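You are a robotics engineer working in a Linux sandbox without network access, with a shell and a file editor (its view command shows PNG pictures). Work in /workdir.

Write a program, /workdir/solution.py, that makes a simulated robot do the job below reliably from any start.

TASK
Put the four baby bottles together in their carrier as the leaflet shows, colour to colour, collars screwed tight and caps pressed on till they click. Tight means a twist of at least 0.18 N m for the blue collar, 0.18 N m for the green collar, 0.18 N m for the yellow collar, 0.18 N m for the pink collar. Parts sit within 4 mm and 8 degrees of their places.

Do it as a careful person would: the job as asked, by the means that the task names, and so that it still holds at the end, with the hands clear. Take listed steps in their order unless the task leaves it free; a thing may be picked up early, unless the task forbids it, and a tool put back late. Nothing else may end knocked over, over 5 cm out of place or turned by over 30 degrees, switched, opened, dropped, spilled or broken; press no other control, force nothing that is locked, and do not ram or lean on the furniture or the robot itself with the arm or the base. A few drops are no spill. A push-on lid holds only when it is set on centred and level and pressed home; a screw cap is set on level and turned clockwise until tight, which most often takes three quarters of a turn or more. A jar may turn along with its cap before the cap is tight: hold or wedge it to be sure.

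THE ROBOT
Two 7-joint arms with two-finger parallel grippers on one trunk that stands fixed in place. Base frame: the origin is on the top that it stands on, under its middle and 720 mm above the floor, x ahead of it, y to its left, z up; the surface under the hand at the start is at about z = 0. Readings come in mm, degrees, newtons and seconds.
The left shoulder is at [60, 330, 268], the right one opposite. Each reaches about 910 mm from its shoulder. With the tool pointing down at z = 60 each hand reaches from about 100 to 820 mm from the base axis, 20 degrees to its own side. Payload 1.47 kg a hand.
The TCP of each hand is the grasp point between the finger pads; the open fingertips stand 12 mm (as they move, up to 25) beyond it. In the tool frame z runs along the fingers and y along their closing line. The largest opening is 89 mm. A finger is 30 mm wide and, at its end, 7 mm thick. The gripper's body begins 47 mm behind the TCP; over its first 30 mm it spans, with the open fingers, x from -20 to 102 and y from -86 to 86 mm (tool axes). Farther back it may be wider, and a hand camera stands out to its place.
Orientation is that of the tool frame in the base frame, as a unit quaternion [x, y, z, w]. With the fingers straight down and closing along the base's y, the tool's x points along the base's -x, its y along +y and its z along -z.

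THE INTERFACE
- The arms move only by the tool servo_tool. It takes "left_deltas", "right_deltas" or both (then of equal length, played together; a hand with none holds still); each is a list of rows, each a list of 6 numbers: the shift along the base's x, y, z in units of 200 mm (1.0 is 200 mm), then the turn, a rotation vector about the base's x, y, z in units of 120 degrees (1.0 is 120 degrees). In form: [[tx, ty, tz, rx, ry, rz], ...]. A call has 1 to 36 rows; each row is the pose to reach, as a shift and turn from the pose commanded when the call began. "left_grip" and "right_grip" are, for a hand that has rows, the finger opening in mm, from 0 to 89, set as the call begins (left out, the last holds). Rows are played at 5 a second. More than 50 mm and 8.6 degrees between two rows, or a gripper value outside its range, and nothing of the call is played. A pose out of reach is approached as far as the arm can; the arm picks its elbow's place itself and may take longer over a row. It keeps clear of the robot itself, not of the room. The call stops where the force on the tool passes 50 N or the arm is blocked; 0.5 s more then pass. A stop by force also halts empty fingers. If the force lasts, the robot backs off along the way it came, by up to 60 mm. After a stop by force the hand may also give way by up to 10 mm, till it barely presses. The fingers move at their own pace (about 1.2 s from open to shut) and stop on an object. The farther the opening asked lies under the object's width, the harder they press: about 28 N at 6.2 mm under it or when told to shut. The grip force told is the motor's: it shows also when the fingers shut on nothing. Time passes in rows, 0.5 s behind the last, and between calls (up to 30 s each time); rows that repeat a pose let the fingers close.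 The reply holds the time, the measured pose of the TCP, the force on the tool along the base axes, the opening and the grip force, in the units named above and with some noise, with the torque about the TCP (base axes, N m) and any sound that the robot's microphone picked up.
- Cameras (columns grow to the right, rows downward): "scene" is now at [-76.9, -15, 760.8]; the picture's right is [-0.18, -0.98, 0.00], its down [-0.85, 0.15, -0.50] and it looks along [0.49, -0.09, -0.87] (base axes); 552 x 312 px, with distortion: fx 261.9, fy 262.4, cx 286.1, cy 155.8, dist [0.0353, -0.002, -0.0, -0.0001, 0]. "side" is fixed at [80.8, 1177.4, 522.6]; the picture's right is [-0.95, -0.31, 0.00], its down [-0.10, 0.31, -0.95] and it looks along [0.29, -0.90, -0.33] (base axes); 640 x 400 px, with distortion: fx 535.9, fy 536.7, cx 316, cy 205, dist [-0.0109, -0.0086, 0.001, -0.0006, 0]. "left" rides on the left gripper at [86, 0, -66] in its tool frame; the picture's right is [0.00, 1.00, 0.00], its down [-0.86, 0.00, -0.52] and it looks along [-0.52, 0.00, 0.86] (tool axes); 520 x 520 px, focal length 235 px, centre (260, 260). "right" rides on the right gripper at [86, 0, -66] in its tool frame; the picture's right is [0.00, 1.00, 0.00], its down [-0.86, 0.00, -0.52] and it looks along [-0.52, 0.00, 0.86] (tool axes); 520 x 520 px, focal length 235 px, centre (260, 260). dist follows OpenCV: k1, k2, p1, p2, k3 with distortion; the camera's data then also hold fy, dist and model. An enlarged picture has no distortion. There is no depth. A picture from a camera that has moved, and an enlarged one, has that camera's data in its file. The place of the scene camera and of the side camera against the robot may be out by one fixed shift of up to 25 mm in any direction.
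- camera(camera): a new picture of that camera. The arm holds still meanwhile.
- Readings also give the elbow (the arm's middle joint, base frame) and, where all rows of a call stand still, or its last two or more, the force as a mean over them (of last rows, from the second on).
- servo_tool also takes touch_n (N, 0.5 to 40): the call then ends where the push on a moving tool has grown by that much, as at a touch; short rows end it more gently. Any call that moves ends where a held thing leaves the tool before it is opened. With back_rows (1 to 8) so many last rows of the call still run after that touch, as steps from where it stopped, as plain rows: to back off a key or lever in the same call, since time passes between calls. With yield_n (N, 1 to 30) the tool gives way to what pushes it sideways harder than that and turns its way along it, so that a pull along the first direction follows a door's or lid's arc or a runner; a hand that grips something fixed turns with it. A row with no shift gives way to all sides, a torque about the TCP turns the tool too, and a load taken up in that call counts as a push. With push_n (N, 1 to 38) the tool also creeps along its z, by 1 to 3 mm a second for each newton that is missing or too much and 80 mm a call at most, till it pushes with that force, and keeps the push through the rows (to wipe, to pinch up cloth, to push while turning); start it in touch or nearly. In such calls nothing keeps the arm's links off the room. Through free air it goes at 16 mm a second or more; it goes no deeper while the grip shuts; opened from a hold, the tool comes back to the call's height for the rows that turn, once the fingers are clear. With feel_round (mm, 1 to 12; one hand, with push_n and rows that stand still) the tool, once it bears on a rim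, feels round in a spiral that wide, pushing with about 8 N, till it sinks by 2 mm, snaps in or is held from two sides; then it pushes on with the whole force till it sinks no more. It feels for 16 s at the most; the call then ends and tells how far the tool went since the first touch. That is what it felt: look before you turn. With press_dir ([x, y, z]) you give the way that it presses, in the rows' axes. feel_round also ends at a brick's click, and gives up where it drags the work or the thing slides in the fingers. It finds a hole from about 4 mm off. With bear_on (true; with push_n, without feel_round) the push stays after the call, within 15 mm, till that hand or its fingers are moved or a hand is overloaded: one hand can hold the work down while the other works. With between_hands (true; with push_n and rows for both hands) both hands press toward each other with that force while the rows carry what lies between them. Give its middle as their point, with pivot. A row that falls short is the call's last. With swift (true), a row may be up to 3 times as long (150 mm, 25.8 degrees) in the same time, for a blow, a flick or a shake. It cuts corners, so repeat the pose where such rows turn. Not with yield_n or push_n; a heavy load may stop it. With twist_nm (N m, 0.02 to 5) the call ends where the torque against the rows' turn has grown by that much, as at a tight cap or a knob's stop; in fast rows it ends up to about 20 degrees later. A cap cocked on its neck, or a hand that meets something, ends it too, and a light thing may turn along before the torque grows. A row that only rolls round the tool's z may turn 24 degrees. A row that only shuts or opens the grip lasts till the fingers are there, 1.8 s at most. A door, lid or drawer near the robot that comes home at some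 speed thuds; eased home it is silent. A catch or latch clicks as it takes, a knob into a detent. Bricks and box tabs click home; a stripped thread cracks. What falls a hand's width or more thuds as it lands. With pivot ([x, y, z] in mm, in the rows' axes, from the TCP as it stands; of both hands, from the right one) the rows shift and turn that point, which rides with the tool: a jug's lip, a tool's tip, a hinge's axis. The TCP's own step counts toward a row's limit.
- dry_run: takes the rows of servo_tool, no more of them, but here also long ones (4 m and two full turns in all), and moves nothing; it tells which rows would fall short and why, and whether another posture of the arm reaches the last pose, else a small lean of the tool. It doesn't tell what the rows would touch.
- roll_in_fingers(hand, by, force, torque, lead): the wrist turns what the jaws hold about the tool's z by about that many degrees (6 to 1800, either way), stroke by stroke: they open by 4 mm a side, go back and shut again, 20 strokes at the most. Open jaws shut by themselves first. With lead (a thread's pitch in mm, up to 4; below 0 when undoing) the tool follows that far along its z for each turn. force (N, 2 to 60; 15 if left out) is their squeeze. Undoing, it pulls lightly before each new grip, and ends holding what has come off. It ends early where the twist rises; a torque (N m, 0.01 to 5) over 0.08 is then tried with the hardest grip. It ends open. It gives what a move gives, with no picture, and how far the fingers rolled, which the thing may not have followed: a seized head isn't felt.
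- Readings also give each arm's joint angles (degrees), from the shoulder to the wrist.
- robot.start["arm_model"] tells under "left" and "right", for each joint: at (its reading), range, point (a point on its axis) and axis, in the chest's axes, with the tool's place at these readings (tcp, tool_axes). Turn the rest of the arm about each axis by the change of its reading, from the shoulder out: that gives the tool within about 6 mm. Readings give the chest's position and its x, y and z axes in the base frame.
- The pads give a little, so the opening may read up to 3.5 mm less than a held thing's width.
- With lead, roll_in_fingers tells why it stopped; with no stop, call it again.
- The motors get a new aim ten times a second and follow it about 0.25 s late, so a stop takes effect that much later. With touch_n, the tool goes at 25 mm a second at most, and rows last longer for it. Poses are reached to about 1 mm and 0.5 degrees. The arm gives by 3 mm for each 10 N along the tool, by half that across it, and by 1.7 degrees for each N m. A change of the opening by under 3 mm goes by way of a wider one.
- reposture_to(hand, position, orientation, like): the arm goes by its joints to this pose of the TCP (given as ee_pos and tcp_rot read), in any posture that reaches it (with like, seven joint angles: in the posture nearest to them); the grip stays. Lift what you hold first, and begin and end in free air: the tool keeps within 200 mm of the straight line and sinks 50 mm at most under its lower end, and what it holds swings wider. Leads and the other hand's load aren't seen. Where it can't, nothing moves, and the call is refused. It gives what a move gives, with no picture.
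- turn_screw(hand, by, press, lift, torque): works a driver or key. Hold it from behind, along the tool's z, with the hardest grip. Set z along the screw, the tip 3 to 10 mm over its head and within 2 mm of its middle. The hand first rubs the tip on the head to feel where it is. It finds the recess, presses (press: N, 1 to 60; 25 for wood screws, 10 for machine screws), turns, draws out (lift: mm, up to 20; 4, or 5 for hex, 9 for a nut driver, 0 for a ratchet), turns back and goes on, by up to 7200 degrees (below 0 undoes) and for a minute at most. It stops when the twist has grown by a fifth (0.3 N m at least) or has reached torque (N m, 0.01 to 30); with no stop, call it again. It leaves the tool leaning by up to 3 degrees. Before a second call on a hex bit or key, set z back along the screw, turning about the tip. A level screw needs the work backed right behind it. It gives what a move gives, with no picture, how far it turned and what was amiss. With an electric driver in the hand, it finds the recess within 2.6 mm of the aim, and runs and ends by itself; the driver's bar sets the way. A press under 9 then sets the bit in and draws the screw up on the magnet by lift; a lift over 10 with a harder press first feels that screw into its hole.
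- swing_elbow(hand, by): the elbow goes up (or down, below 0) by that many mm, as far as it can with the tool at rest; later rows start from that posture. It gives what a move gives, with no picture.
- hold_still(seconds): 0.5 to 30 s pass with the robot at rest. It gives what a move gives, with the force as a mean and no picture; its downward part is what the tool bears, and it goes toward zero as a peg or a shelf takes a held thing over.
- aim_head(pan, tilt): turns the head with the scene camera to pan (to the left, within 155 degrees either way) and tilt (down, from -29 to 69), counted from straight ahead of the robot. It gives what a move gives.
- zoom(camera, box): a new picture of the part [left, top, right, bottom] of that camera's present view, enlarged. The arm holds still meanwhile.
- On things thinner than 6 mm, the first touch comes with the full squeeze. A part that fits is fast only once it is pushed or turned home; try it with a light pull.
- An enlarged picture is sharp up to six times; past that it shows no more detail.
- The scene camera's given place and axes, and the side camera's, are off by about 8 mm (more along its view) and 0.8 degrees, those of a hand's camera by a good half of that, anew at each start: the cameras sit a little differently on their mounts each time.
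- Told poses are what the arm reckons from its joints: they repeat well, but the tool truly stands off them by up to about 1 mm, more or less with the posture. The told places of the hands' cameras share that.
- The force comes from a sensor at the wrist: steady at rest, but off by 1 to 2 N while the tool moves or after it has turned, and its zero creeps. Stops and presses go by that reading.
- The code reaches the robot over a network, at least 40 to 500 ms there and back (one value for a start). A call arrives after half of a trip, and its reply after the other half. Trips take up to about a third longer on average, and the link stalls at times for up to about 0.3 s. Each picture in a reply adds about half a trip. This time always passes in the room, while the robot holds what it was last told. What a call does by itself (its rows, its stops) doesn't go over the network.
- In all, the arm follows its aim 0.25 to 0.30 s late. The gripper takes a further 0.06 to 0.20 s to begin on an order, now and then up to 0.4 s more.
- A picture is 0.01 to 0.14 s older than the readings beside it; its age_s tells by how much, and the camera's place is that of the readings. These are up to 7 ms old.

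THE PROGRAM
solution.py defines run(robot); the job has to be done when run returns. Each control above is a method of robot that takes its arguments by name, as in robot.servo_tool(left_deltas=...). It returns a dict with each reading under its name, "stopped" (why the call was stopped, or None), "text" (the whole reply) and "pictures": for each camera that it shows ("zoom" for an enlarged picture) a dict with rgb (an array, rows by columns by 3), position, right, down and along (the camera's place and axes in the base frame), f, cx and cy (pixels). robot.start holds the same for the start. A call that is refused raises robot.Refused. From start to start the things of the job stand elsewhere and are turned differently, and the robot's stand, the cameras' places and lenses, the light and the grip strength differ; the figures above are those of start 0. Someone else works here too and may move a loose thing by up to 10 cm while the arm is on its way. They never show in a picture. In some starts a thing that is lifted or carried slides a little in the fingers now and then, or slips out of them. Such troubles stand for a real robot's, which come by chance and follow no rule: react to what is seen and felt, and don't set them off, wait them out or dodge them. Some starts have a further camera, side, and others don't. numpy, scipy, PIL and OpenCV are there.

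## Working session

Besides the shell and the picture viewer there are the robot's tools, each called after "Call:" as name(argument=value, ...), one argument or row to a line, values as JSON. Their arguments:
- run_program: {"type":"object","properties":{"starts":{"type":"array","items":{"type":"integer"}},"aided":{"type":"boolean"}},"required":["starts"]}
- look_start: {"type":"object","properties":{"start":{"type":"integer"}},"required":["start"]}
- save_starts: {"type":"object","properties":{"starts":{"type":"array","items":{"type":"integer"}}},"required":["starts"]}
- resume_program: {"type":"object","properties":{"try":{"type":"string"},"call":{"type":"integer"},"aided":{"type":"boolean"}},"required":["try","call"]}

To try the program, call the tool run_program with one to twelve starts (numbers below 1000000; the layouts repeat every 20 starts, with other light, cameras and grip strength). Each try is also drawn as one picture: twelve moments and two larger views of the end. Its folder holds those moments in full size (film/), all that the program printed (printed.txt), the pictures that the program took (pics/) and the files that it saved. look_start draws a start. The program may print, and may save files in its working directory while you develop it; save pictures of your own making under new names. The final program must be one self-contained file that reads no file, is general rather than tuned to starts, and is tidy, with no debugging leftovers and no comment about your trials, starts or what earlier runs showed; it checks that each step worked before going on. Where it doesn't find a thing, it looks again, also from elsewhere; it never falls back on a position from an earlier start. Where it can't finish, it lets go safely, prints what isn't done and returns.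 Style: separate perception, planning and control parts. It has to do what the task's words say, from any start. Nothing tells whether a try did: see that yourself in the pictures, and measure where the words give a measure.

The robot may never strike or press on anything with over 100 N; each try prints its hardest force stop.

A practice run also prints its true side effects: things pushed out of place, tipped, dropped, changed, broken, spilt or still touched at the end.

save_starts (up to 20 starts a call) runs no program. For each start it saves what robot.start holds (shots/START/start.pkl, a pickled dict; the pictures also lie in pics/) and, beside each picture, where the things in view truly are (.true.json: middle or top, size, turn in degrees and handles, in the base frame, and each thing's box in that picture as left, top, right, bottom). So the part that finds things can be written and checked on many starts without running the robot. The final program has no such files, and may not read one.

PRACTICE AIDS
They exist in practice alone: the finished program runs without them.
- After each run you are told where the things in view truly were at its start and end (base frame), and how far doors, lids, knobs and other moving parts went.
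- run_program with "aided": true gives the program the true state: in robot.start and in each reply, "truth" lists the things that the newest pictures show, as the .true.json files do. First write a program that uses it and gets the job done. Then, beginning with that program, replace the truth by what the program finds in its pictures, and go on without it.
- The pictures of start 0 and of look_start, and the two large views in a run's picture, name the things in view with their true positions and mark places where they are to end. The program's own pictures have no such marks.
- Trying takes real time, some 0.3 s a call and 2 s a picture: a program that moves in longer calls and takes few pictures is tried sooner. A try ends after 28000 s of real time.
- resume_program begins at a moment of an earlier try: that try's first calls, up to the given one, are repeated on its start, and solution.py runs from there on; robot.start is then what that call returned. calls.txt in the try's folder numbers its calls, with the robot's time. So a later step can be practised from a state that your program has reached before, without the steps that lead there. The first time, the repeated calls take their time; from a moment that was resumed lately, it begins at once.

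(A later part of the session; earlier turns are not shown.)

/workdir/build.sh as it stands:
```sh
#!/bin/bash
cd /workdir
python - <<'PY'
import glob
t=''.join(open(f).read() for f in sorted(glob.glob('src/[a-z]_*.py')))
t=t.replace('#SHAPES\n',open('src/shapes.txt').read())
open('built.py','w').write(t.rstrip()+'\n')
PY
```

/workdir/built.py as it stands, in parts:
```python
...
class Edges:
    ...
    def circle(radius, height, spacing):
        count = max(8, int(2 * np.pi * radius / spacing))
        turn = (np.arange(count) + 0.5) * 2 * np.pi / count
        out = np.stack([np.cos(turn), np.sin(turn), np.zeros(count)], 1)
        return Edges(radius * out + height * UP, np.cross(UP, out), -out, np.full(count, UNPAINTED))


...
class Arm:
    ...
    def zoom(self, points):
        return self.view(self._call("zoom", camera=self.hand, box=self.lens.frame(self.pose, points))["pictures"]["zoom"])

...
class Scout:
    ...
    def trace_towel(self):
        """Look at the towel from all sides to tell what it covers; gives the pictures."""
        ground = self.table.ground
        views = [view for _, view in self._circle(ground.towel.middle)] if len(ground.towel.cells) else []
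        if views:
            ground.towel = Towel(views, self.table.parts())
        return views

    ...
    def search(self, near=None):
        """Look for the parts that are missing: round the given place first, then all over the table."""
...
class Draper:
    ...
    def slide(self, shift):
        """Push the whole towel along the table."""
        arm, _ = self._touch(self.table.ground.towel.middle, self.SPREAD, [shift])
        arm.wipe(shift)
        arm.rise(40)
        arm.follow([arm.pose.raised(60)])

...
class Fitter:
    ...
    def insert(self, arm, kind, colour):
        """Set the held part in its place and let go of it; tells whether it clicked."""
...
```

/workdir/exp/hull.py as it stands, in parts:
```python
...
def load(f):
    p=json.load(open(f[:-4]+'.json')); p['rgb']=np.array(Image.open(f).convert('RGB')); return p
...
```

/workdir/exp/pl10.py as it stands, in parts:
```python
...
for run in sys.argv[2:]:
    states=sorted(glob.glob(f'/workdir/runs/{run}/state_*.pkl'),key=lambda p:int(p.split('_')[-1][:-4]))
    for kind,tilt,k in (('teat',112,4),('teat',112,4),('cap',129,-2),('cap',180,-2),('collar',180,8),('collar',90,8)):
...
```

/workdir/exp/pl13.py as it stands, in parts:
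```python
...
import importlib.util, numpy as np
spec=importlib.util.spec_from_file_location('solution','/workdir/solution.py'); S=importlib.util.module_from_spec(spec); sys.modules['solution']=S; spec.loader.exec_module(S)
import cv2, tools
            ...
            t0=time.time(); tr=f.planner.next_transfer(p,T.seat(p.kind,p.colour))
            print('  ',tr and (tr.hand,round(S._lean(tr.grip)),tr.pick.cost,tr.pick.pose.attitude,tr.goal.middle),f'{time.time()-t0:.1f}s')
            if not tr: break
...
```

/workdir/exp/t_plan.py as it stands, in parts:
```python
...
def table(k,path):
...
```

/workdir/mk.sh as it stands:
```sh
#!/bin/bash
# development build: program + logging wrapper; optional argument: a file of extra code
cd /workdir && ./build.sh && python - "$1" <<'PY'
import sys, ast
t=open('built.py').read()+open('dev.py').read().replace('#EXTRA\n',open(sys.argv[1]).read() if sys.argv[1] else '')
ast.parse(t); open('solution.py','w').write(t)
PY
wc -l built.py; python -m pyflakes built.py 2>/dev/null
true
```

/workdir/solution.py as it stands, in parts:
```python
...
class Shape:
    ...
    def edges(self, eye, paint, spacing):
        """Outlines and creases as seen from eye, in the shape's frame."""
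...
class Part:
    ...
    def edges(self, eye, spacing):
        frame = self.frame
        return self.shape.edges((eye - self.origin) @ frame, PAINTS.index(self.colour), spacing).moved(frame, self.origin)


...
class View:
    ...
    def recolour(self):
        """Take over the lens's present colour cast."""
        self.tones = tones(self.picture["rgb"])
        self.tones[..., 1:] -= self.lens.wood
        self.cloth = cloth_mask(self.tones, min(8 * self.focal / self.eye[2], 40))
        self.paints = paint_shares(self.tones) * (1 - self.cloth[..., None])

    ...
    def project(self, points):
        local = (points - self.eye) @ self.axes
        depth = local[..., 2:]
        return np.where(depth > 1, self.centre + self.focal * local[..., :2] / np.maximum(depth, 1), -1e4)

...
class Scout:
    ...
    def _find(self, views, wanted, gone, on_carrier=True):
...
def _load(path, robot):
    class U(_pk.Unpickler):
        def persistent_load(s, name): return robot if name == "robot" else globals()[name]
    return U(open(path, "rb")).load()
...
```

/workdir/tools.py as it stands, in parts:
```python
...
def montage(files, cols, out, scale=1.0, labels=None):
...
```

View /workdir/view/a.png

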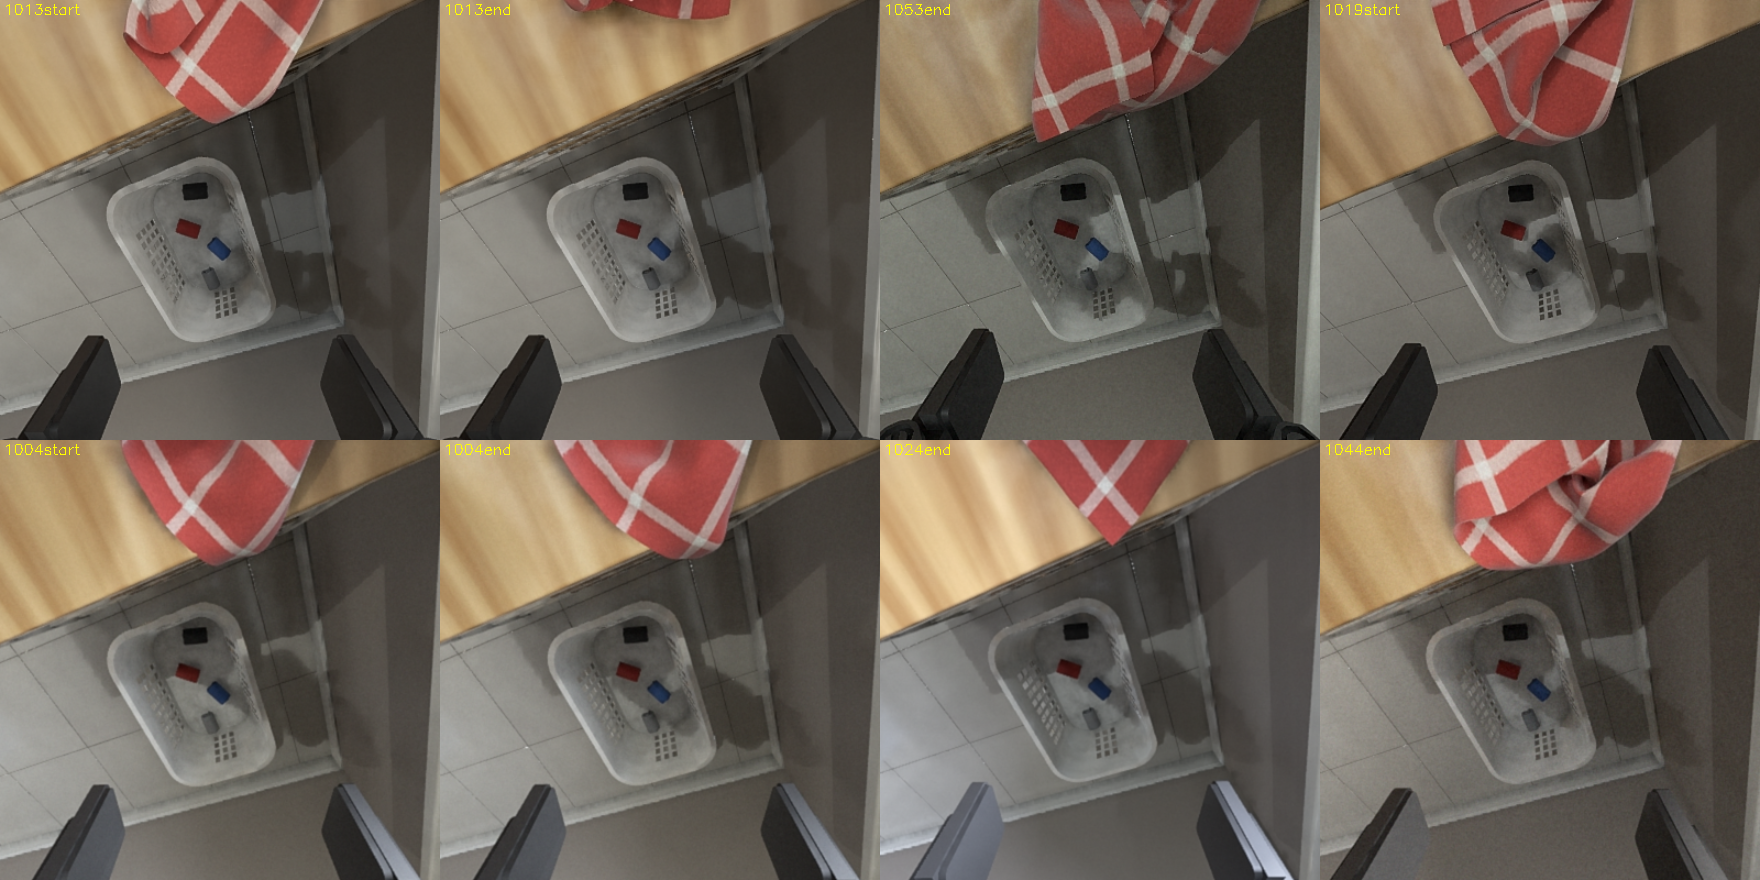

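```bash
cd /workdir && cat runs/033_start1004/pics/$(ls runs/033_start1004/pics | grep right.json | tail -1) | head -c 600; echo; cat > exp/top.py <<'E'
import sys; sys.path.insert(0,'/workdir')
import re,glob,os,json,numpy as np,cv2,tools
from PIL import Image
def pics(run):
    run='/workdir/runs/'+run
    L=open(run+'/log.txt').read().split('\n')
    have=[h for h in sorted((int(os.path.basename(f).split('_')[0]),f) for f in glob.glob(run+'/pics/*.png')) if h[0]>0]
    sets=[];cur=[]
    for l in L:
        if m:=re.match(r'#(\d+) \[\d+\]   camera (\d+)',l): cur.append(have[int(m[2])-1][1] if int(m[2])<=len(have) else None)
        if m:=re.search(r'trace_towel -> 4 views, middle \[\s*(\S+)\s+(\S+)',l): sets.append((cur[-4:],np.array([float(m[1]),float(m[2])])))
    return sets,cur
def top(f,c,z=20,R=170,s=1.25):
    j=json.load(open(f[:-4]+'.json')); im=np.array(Image.open(f).convert('RGB'))
    g=np.arange(-R,R,1/s); X,Y=np.meshgrid(c[0]-g,c[1]-g,indexing='ij')
    P=np.dstack([X,Y,0*X+z])-j['position']; d=P@j['along']
    u=j['cx']+j['f']*(P@j['right'])/d; v=j['cy']+j['f']*(P@j['down'])/d
    o=cv2.remap(im,u.astype('f'),v.astype('f'),cv2.INTER_LINEAR)
    k=int(R*s); cv2.circle(o,(k,k),int(50*s),(0,255,255),1); cv2.drawMarker(o,(k,k),(0,255,255))
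    return o,np.linalg.norm(np.array(j['position'][:2])-c)
if __name__=='__main__':
    ims=[];lab=[]
    for a in sys.argv[1:]:
        r,w=a.split(':'); sets,cur=pics(r); c=sets[0][1]
        fs=sets[0][0] if w=='s' else sets[-1][0] if w=='e' else cur[-4:]
        o=min((top(f,c) for f in fs),key=lambda t:t[1])[0]; ims.append(o); lab.append(a[4:])
    tools.montage(ims,4,'/workdir/view/a.png',1,lab)
E
python exp/top.py 032_start93:s 032_start93:e 033_start1053:e 033_start1013:e 033_start1004:s 033_start1004:e 033_start1044:e 033_start1024:e 032_start199:s 032_start199:l 033_start1039:l 033_start1079:l
```

```text
{"position": [381.9, -669.5, 265.1], "right": [0.9404, -0.3402, -0.0023], "down": [-0.2897, -0.8043, 0.5188], "along": [-0.1783, -0.4871, -0.8549], "f": 235.3, "cx": 260.0, "cy": 260.0, "age_s": 0.018}
```

View /workdir/view/a.png

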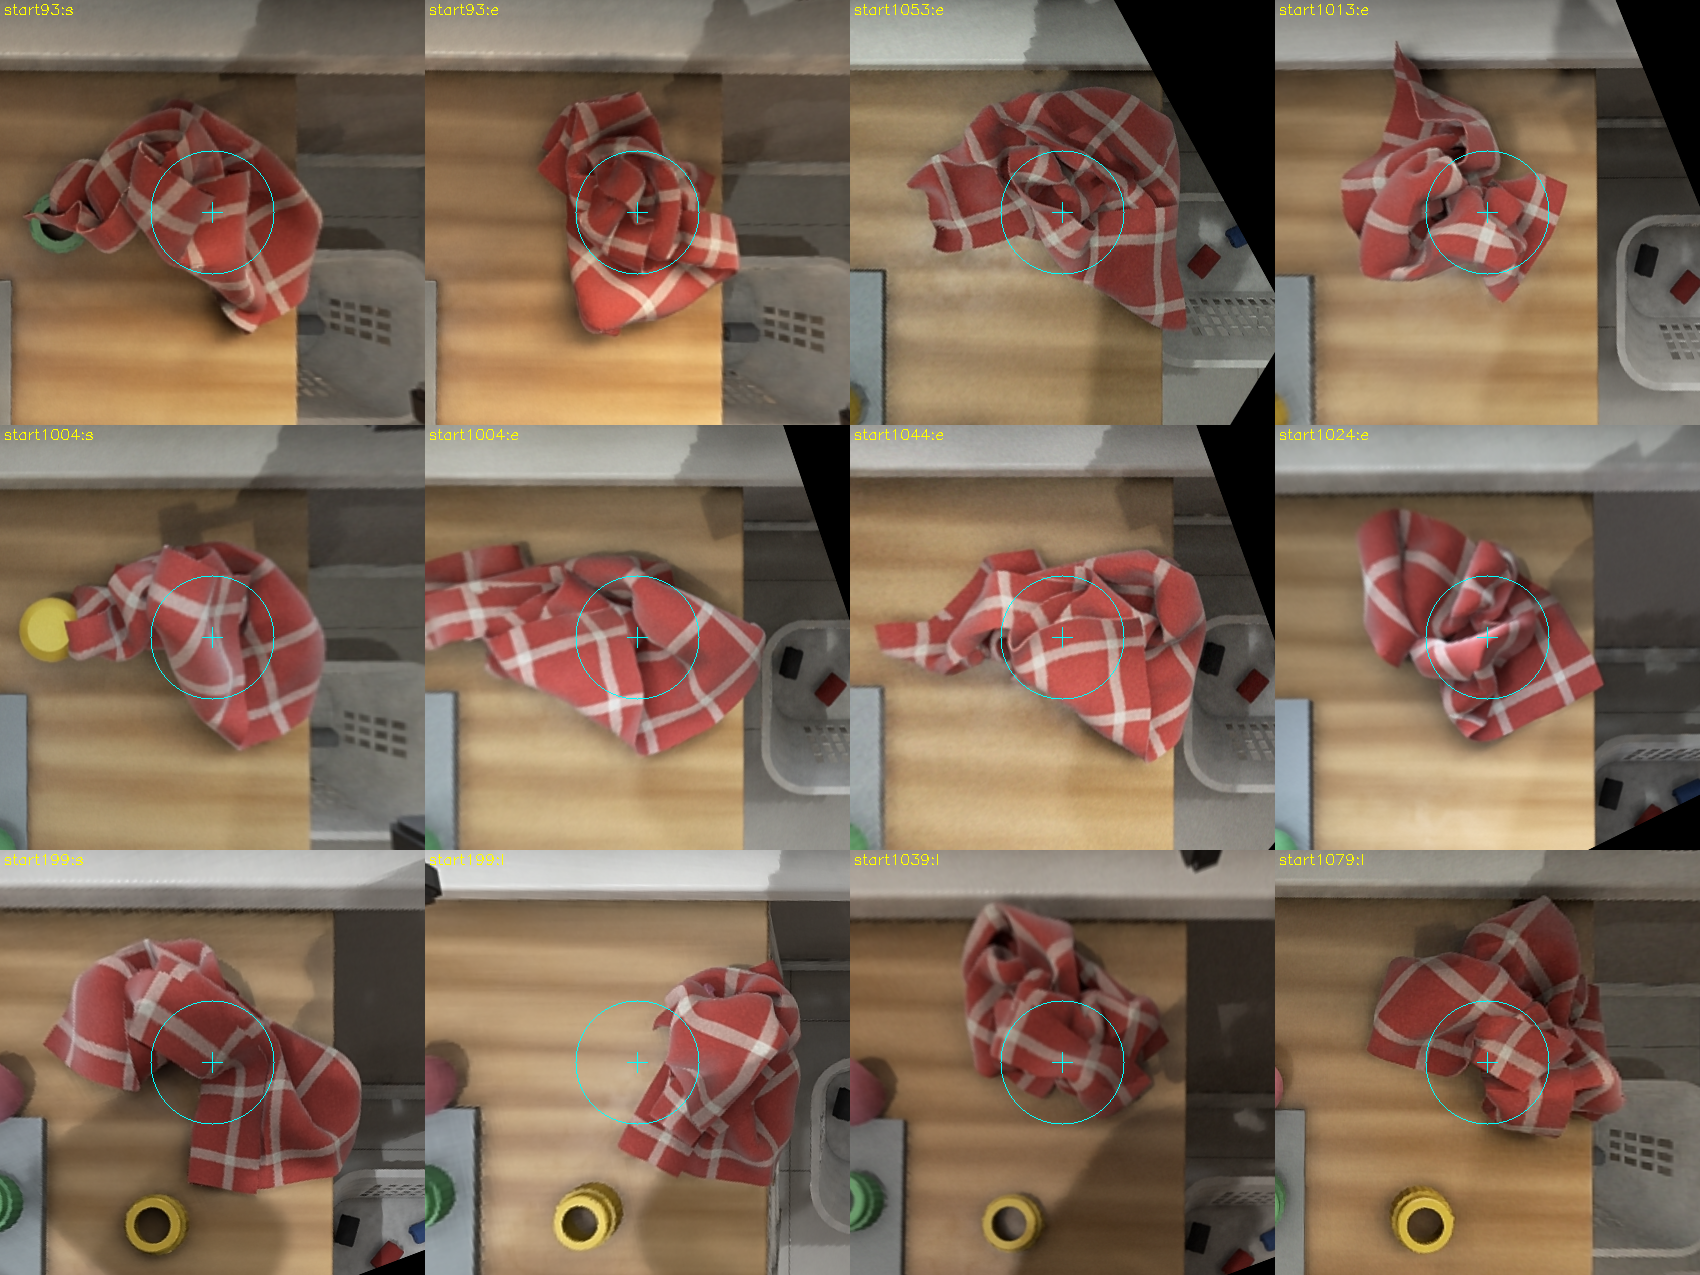

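```bash
cd /workdir && ls runs/033_start1004/*.pkl; rm -rf /tmp/variant_*; cat > exp/e20.py <<'E'
def _variant(tag):
    for k in range(50):
        try: _os.mkdir(f"/tmp/variant_{tag}_{k}"); return k
        except FileExistsError: pass
import glob as _gl
_RESUME = _gl.glob("/workdir/runs/033_start1004/state_*.pkl")[0]
def _experiment(fitter):
    v = _variant("e20"); home = fitter.table.towel_as_found
    shift = np.array([[0, -25, 0], [0, 45, 0], [-40, 0, 0], [35, 0, 0], [0, -45, 0], [0, 70, 0]][v], float)
    fitter.draper.slide(shift); fitter.scout.trace_towel()
    print("shift", shift, "outline", fitter.table.ground.towel.middle - home.middle)
E
./mk.sh exp/e20.py; grep -n "survey ->" runs/033_start1004/log.txt | cut -c1-60; sed -n '92,100p' runs/033_start1004/calls.txt | cut -c1-120
```

```text
runs/033_start1004/fits.pkl
runs/033_start1004/state_86.pkl
2442 built.py
64:#86 [112] survey -> carrier [259.1  41.    0. ] 87.6 leaf
92 138.9 s zoom
93 139.2 s camera
94 143.1 s servo_tool
95 146.1 s servo_tool
96 148.0 s servo_tool
97 149.3 s servo_tool
98 149.8 s dry_run
99 151.9 s servo_tool
100 152.3 s zoom
```

Call:
resume_program(
  try="033_start1004",
  call=86,
  aided=true,
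)

```text
start 1004: the program ran to its end; ended at 142 s after 18 calls; force stops 0; side effects: none; picture: runs/034_start1004/film.png
truly, at the start (base frame, mm): bottle carrier middle [257.0, 41.0, 15.0], turned -92.0 degrees; blue baby bottle middle [483.0, 328.0, 26.0], turned -96.0 degrees; rubber teat middle [134.0, 189.0, 22.0], turned -175.0 degrees; green baby bottle middle [401.0, 120.0, 55.0], turned 175.0 degrees; rubber teat middle [361.0, 190.0, 22.0], turned 119.0 degrees; yellow baby bottle middle [383.0, 450.0, 63.0], turned -63.0 degrees; rubber teat middle [187.0, 433.0, 30.0], turned 90.0 degrees; pink baby bottle middle [270.0, 433.0, 63.0], turned -90.0 degrees; rubber teat middle [377.0, 288.0, 30.0], turned 97.0 degrees; blue collar middle [387.0, -284.0, 18.0], turned 4.0 degrees; blue bottle cap middle [385.0, 1.0, 23.0], turned -99.0 degrees; green collar middle [269.0, -302.0, 18.0], turned 0.0 degrees; green bottle cap middle [254.0, -374.0, 31.0], turned -88.0 degrees; yellow collar middle [187.0, -373.0, 18.0], turned 90.0 degrees; yellow bottle cap middle [441.0, -429.0, 24.0], turned 72.0 degrees; pink collar middle [178.0, -471.0, 10.0], turned 157.0 degrees
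truly, at the end (base frame, mm): bottle carrier middle [257.0, 41.0, 15.0], turned -92.0 degrees; blue baby bottle middle [483.0, 328.0, 26.0], turned -96.0 degrees; rubber teat middle [134.0, 189.0, 22.0], turned -175.0 degrees; green baby bottle middle [401.0, 120.0, 55.0], turned 175.0 degrees; rubber teat middle [361.0, 190.0, 22.0], turned 119.0 degrees; yellow baby bottle middle [383.0, 450.0, 63.0], turned -63.0 degrees; rubber teat middle [187.0, 433.0, 30.0], turned 90.0 degrees; pink baby bottle middle [270.0, 433.0, 63.0], turned -90.0 degrees; rubber teat middle [377.0, 288.0, 30.0], turned 97.0 degrees; blue collar middle [387.0, -284.0, 18.0], turned 4.0 degrees; blue bottle cap middle [385.0, 1.0, 23.0], turned -99.0 degrees; green collar middle [269.0, -302.0, 18.0], turned 0.0 degrees; green bottle cap middle [254.0, -374.0, 31.0], turned -88.0 degrees; yellow collar middle [187.0, -373.0, 18.0], turned 90.0 degrees; yellow bottle cap middle [442.0, -434.0, 24.0], turned 71.0 degrees; pink collar middle [178.0, -471.0, 10.0], turned 157.0 degrees
shift [  0. -25.   0.] outline [ 4.3 -7.1  0. ]
calls 104 pics 4 clock 142 real 88 cpu 1 MB 158 cpus 2
```

```bash
cd /workdir && sed -i 's/\[\[0, -25, 0\], .*\]\]\[v\]/[[0, -25, 0], [0, -52, 0], [0, 65, 0], [-60, 0, 0], [50, 0, 0]][v]/' exp/e20.py && ./mk.sh exp/e20.py
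```

```text
2442 built.py
```

Call:
resume_program(
  try="033_start1004",
  call=86,
  aided=true,
)

```text
start 1004: the program ran to its end; ended at 142 s after 18 calls; force stops 0; side effects: none; picture: runs/035_start1004/film.png
truly, at the start (base frame, mm): bottle carrier middle [257.0, 41.0, 15.0], turned -92.0 degrees; blue baby bottle middle [483.0, 328.0, 26.0], turned -96.0 degrees; rubber teat middle [134.0, 189.0, 22.0], turned -175.0 degrees; green baby bottle middle [401.0, 120.0, 55.0], turned 175.0 degrees; rubber teat middle [361.0, 190.0, 22.0], turned 119.0 degrees; yellow baby bottle middle [383.0, 450.0, 63.0], turned -63.0 degrees; rubber teat middle [187.0, 433.0, 30.0], turned 90.0 degrees; pink baby bottle middle [270.0, 433.0, 63.0], turned -90.0 degrees; rubber teat middle [377.0, 288.0, 30.0], turned 97.0 degrees; blue collar middle [387.0, -284.0, 18.0], turned 4.0 degrees; blue bottle cap middle [385.0, 1.0, 23.0], turned -99.0 degrees; green collar middle [269.0, -302.0, 18.0], turned 0.0 degrees; green bottle cap middle [254.0, -374.0, 31.0], turned -88.0 degrees; yellow collar middle [187.0, -373.0, 18.0], turned 90.0 degrees; yellow bottle cap middle [441.0, -429.0, 24.0], turned 72.0 degrees; pink collar middle [178.0, -471.0, 10.0], turned 157.0 degrees
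truly, at the end (base frame, mm): bottle carrier middle [257.0, 41.0, 15.0], turned -92.0 degrees; blue baby bottle middle [483.0, 328.0, 26.0], turned -96.0 degrees; rubber teat middle [134.0, 189.0, 22.0], turned -175.0 degrees; green baby bottle middle [401.0, 120.0, 55.0], turned 175.0 degrees; rubber teat middle [361.0, 190.0, 22.0], turned 119.0 degrees; yellow baby bottle middle [383.0, 450.0, 63.0], turned -63.0 degrees; rubber teat middle [187.0, 433.0, 30.0], turned 90.0 degrees; pink baby bottle middle [270.0, 433.0, 63.0], turned -90.0 degrees; rubber teat middle [377.0, 288.0, 30.0], turned 97.0 degrees; blue collar middle [387.0, -284.0, 18.0], turned 4.0 degrees; blue bottle cap middle [385.0, 1.0, 23.0], turned -99.0 degrees; green collar middle [269.0, -302.0, 18.0], turned 0.0 degrees; green bottle cap middle [254.0, -374.0, 31.0], turned -88.0 degrees; yellow collar middle [187.0, -373.0, 18.0], turned 90.0 degrees; yellow bottle cap middle [437.0, -459.0, 24.0], turned 68.0 degrees; pink collar middle [178.0, -471.0, 10.0], turned 157.0 degrees
shift [  0. -52.   0.] outline [ 13.1 -27.    0. ]
calls 104 pics 4 clock 142 real 69 cpu 1 MB 159 cpus 2
```

Call:
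resume_program(
  try="033_start1004",
  call=86,
  aided=true,
)

```text
start 1004: the program ran to its end; ended at 141 s after 18 calls; force stops 0; side effects: red towel was pushed out of place; picture: runs/036_start1004/film.png
truly, at the start (base frame, mm): bottle carrier middle [257.0, 41.0, 15.0], turned -92.0 degrees; blue baby bottle middle [483.0, 328.0, 26.0], turned -96.0 degrees; rubber teat middle [134.0, 189.0, 22.0], turned -175.0 degrees; green baby bottle middle [401.0, 120.0, 55.0], turned 175.0 degrees; rubber teat middle [361.0, 190.0, 22.0], turned 119.0 degrees; yellow baby bottle middle [383.0, 450.0, 63.0], turned -63.0 degrees; rubber teat middle [187.0, 433.0, 30.0], turned 90.0 degrees; pink baby bottle middle [270.0, 433.0, 63.0], turned -90.0 degrees; rubber teat middle [377.0, 288.0, 30.0], turned 97.0 degrees; blue collar middle [387.0, -284.0, 18.0], turned 4.0 degrees; blue bottle cap middle [385.0, 1.0, 23.0], turned -99.0 degrees; green collar middle [269.0, -302.0, 18.0], turned 0.0 degrees; green bottle cap middle [254.0, -374.0, 31.0], turned -88.0 degrees; yellow collar middle [187.0, -373.0, 18.0], turned 90.0 degrees; yellow bottle cap middle [441.0, -429.0, 24.0], turned 72.0 degrees; pink collar middle [178.0, -471.0, 10.0], turned 157.0 degrees
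truly, at the end (base frame, mm): bottle carrier middle [257.0, 41.0, 15.0], turned -92.0 degrees; blue baby bottle middle [483.0, 328.0, 26.0], turned -96.0 degrees; rubber teat middle [134.0, 189.0, 22.0], turned -175.0 degrees; green baby bottle middle [401.0, 120.0, 55.0], turned 175.0 degrees; rubber teat middle [361.0, 190.0, 22.0], turned 119.0 degrees; yellow baby bottle middle [383.0, 450.0, 63.0], turned -63.0 degrees; rubber teat middle [187.0, 433.0, 30.0], turned 90.0 degrees; pink baby bottle middle [270.0, 433.0, 63.0], turned -90.0 degrees; rubber teat middle [377.0, 288.0, 30.0], turned 97.0 degrees; blue collar middle [387.0, -284.0, 18.0], turned 4.0 degrees; blue bottle cap middle [385.0, 1.0, 23.0], turned -99.0 degrees; green collar middle [269.0, -302.0, 18.0], turned 0.0 degrees; green bottle cap middle [254.0, -374.0, 31.0], turned -88.0 degrees; yellow collar middle [187.0, -373.0, 18.0], turned 90.0 degrees; yellow bottle cap middle [435.0, -372.0, 24.0], turned 78.0 degrees; pink collar middle [178.0, -471.0, 10.0], turned 157.0 degrees
shift [ 0. 65.  0.] outline [ 1.5 51.8  0. ]
calls 104 pics 4 clock 140 real 69 cpu 1 MB 158 cpus 2
```

```bash
cd /workdir && python - <<'E'
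import sys; sys.path.insert(0,'/workdir')
import re,glob,os,numpy as np,cv2,tools
from PIL import Image
ims=[];lab=[]
for r in ('1039','1079','1019'):
    run='/workdir/runs/033_start'+r
    have=sorted((int(os.path.basename(f).split('_')[0]),f) for f in glob.glob(run+'/pics/*zoom.png'))
    if r!='1019':
        im=np.array(Image.open(run+'/scene_a.png').convert('RGB')); ims.append(cv2.resize(im,(440,440))); lab.append(r+' held')
    for k,f in have[-3 if r!='1019' else -4:]:
        ims.append(cv2.resize(np.array(Image.open(f).convert('RGB')),(440,440))); lab.append(f'{r} {k}')
tools.montage(ims,4,'/workdir/view/a.png',1,lab)
E
for r in 1039 1079 1019; do grep -v "zoom\|camera" runs/033_start$r/log.txt | sed -n '/on_towel/,$p' | cut -c1-130 | head -9; done
```

```text
#131 [204] on_towel [ 541.4 -649.9    0. ] 36 [array([ 0.,  0., 90.]), array([  0.,   0., 420.]), array([ 0.,  0., 50.])]
#131 [204] on_towel -> right [ 544.  -628.    24.2] [148.4   0.    0. ]
#133 [214]    r 17 {'right_grip': 36.0}  [ 544.1 -628.   113.6] [149.   0.  -0.] F [-0.8, 1.0, -0.6] Mz -0.01 w 36.3 0 q [-40  26 
#134 [219]    r 13 {'touch_n': 4}  [ 544.9 -628.1   35.4] [148.   0.   0.] F [0.0, 0.1, 1.9] Mz 0.0 w 36.3 0 q [-38  34   8 104  -
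#135 [223]    r 8 {'push_n': 7, 'right_grip': 0.0}  [ 544.4 -629.5   32.3] [148.   0.   0.] F [-1.1, -0.7, 6.6] Mz 0.0 w 6.4 20 q 
#136 [255]    r 3 {}  [ 544.5 -627.4   67.9] [148.  -0.   0.] F [0.3, 0.2, -0.3] Mz 0.01 w 6.4 20 q [-39  30   8 104  -5  46   4] 
#137 [259]    r 12 {}  [ 543.7 -628.5  444. ] [148.  -0.   0.] F [0.2, 0.1, -0.3] Mz 0.0 w 6.4 20 q [-34  39   7  24  -5 118   1] 
#139 [263]    r 12 {}  [ 543.3 -627.3   73.8] [149.   0.  -0.] F [0.3, -0.1, 0.0] Mz 0.0 w 6.4 20 q [-39  30   9 104  -6  47   4] 
#140 [264]    r 1 {'right_grip': 46.0}  [ 543.4 -627.5   74.2] [149.   0.  -0.] F [0.2, 0.0, -0.2] Mz 0.0 w 46.4 0 q [-39  30   9 
#99 [175] on_towel [ 562. -615.    0.] 36 [array([ 0.,  0., 90.]), array([  0.,   0., 150.]), array([  0., -40., 200.]), array([  
#99 [175] on_towel -> right [ 560.  -616.    24.2] [150.2   0.    0. ]
#101 [182]    r 17 {'right_grip': 36.0}  [ 560.2 -616.2  114.1] [150.  -0.  -0.] F [-2.8, 0.5, 0.9] Mz -0.04 w 35.5 0 q [-39  28  
#102 [186]    r 13 {'touch_n': 4}  [ 560.  -616.    40.5] [150.  -0.  -0.] F [0.4, -0.2, 2.2] Mz 0.0 w 35.5 0 q [-38  34   9 102  
#103 [190]    r 8 {'push_n': 7, 'right_grip': 0.0}  [ 561.1 -617.8   39.4] [150.   0.   1.] F [-1.7, 0.3, 7.2] Mz -0.02 w 6.5 14 q
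#104 [192]    r 3 {}  [ 559.3 -616.1   74.6] [150.  -0.   0.] F [0.1, 0.0, 0.0] Mz 0.0 w 4.0 8 q [-38  31  10 102  -6  48   4] 
#105 [194]    r 6 {}  [ 560.7 -656.   224.9] [150.   0.  -0.] F [-0.7, 0.6, -0.3] Mz -0.01 w 4.0 7 q [-40  26   9  83  -4  72   0]
#107 [198]    r 6 {}  [ 560.  -656.    73.7] [150.  -0.   0.] F [-0.3, 0.1, 0.2] Mz -0.01 w 3.6 7 q [-41  35   9  96  -7  50   1] 
#108 [200]    r 1 {'right_grip': 46.0}  [ 559.9 -656.1   74. ] [150.  -0.   0.] F [-0.1, 0.2, 0.1] Mz -0.02 w 45.6 0 q [-41  34   
#99 [175] on_towel [ 548. -555.    0.] 0 [array([ 0.,  0., 90.]), array([  0., -80.,   0.])]
#99 [175] on_towel -> right [ 548.  -556.    24.2] [155.2   0.    0. ]
#101 [181]    r 16 {'right_grip': 0.0}  [ 548.3 -555.9  114. ] [155.   0.  -0.] F [-0.1, 0.5, 0.2] Mz 0.02 w 0.0 20 q [-38  21  15
#102 [185]    r 13 {'touch_n': 4}  [ 548.5 -556.3   46.3] [155.   0.   0.] F [0.2, 0.0, 1.2] Mz 0.01 w 0.0 20 q [-37  28  13 112 -
#103 [188]    r 11 {'push_n': 3}  [ 547.8 -636.6   45.6] [155.   0.  -0.] F [-0.4, 1.1, 3.8] Mz 0.01 w 0.0 20 q [-42  34  11 102  
#104 [190]    r 3 {}  [ 548.2 -636.    84.5] [155.   0.   0.] F [0.0, 0.1, -0.2] Mz -0.01 w 0.0 20 q [-42  30  11 101  -8  50  -2]
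#105 [192]    r 3 {}  [ 547.7 -636.6  144.6] [155.   0.   0.] F [0.0, -0.3, -0.5] Mz 0.0 w 0.0 20 q [-42  25  12  98  -6  57  -3] 
#107 [196]    r 17 {'right_grip': 88.0}  [ 526.7 -609.5  219.8] [-89.  -0.  -0.] F [0.1, 0.0, 0.1] Mz 0.01 w 88.4 0 q [ -56   16  
#111 [202]    r 12 {'right_grip': 88.0}  [ 566.8 -642.7  219.8] [-170.   -0.    0.] F [-0.1, -0.2, 0.0] Mz 0.0 w 88.4 0 q [-44  26
```

View /workdir/view/a.png

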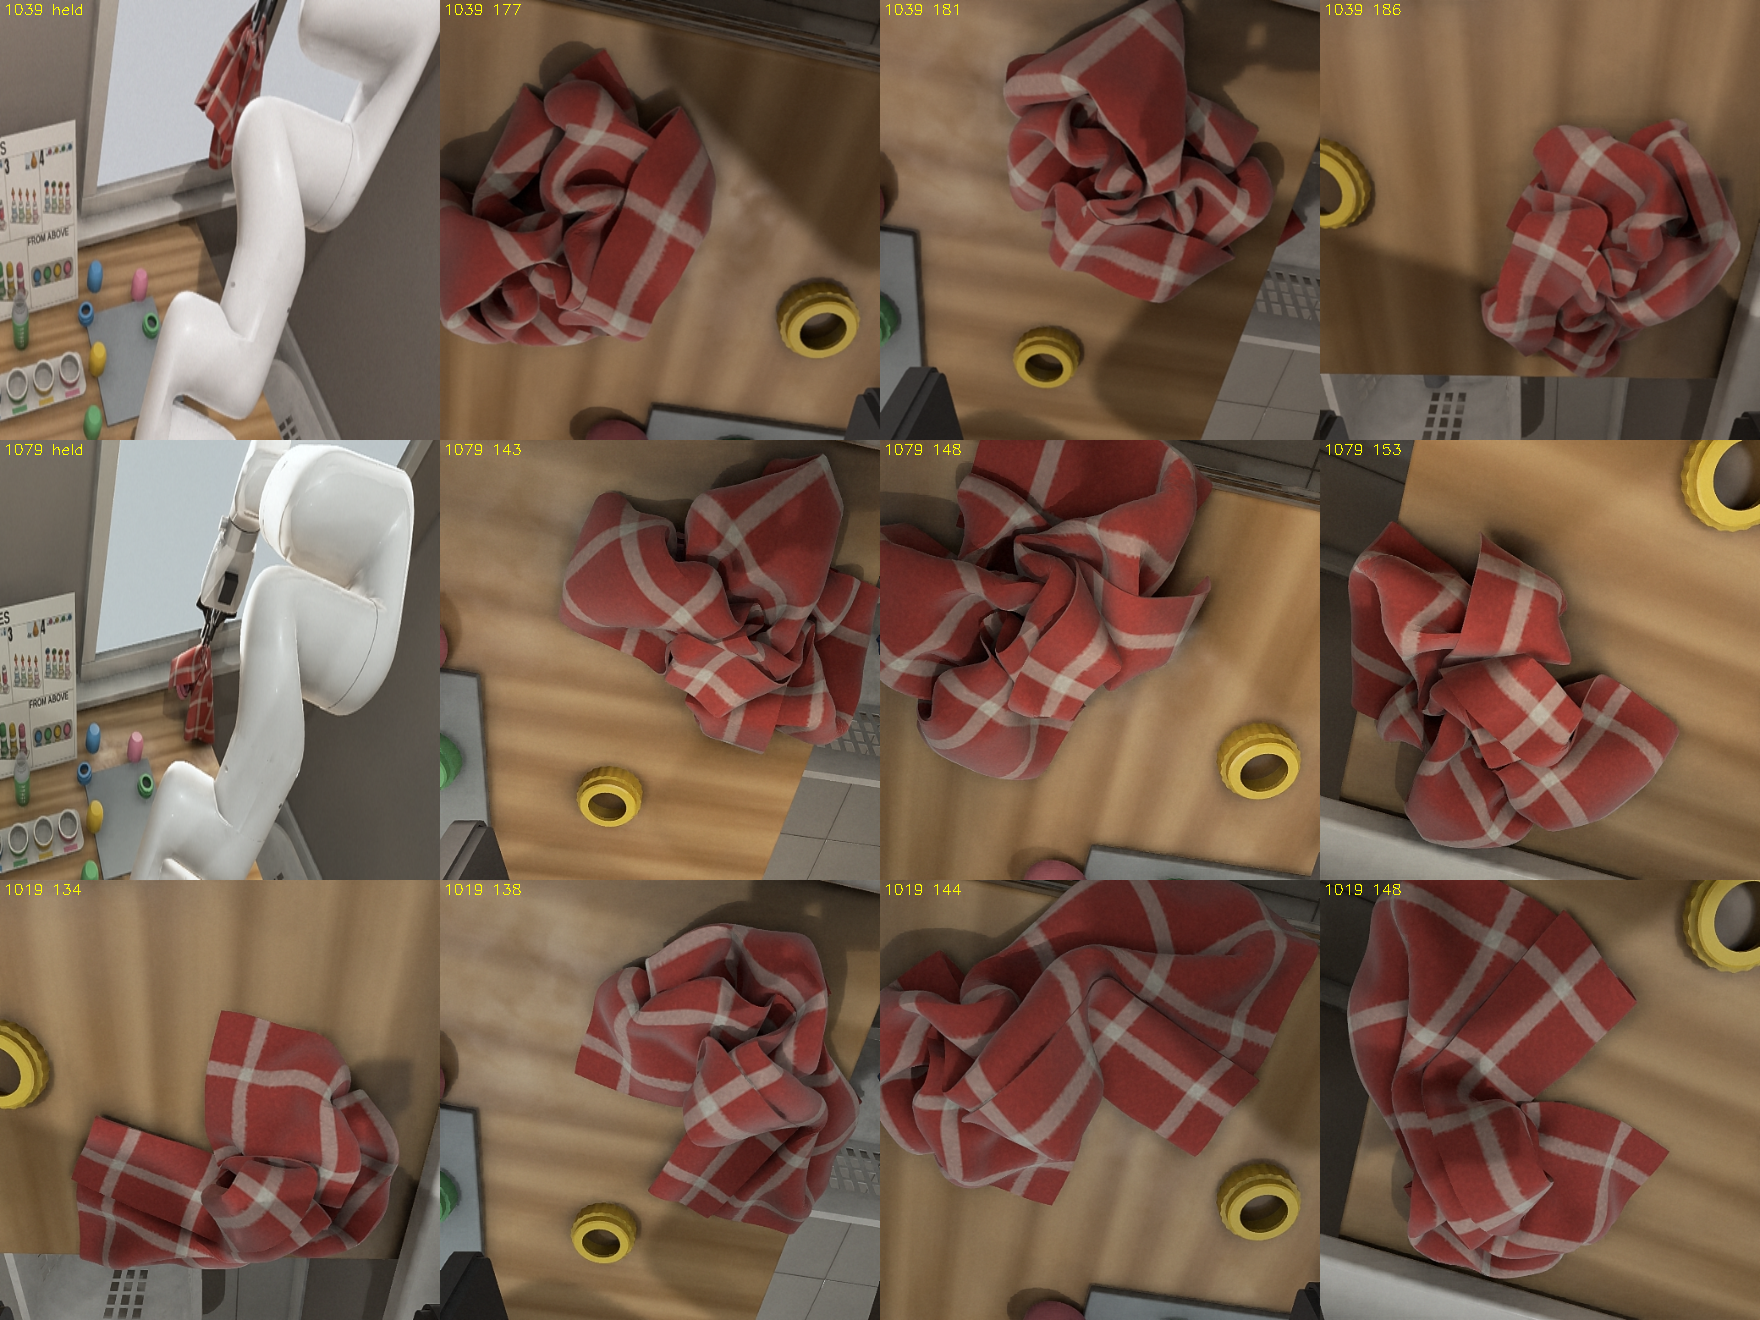

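```bash
cd /workdir && cat > exp/z1.py <<'E'
import sys,time,glob; sys.path.insert(0,'/workdir')
import os; os.chdir('/tmp')
import importlib.util, numpy as np
spec=importlib.util.spec_from_file_location('solution','/workdir/solution.py'); S=importlib.util.module_from_spec(spec); sys.modules['solution']=S; spec.loader.exec_module(S)
import cv2, tools
ims=[];lab=[]
for run in sys.argv[1:]:
    st=sorted(glob.glob(f'/workdir/runs/{run}/state_*.pkl'),key=os.path.getmtime)[-1]
    f=S._load(st,None); V=S._load(f'/workdir/runs/{run}/views_a.pkl',None)
    for v in V: v.recolour()
    for name,vs in (('wide',V[::2]),('zoom',V[1::2])):
        t0=time.time(); r=f.scout._find(vs,[('collar','pink')],[],False)
        print(run,name,[(round(s.score,2),s.part.middle,round(s.part.tilt)) for s in r],f'{time.time()-t0:.1f}s')
    for v in V[1::2]:
        im=v.picture['rgb'].copy(); p=v.paints[...,3]>0.5; o=im.copy(); o[p]=(0,255,255); o[v.cloth>0]//=2
        for s in r:
            for q in v.project(s.part.edges(v.eye,2.5).points): cv2.circle(im,(int(q[0]),int(q[1])),1,(0,255,0),-1)
        ims.append(cv2.resize(np.vstack([im,o]),(400,800)))
tools.montage(ims,4,'/workdir/view/a.png',1)
E
python exp/z1.py 032_start82 032_start159
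```

```text
032_start82 wide [] 0.4s
032_start82 zoom [(np.float64(0.85), array([ 428.5, -515.4,   10. ]), 1)] 0.4s
032_start159 wide [] 0.3s
032_start159 zoom [(np.float64(0.57), array([ 567.6, -602.7,   25.4]), 96)] 0.8s
```

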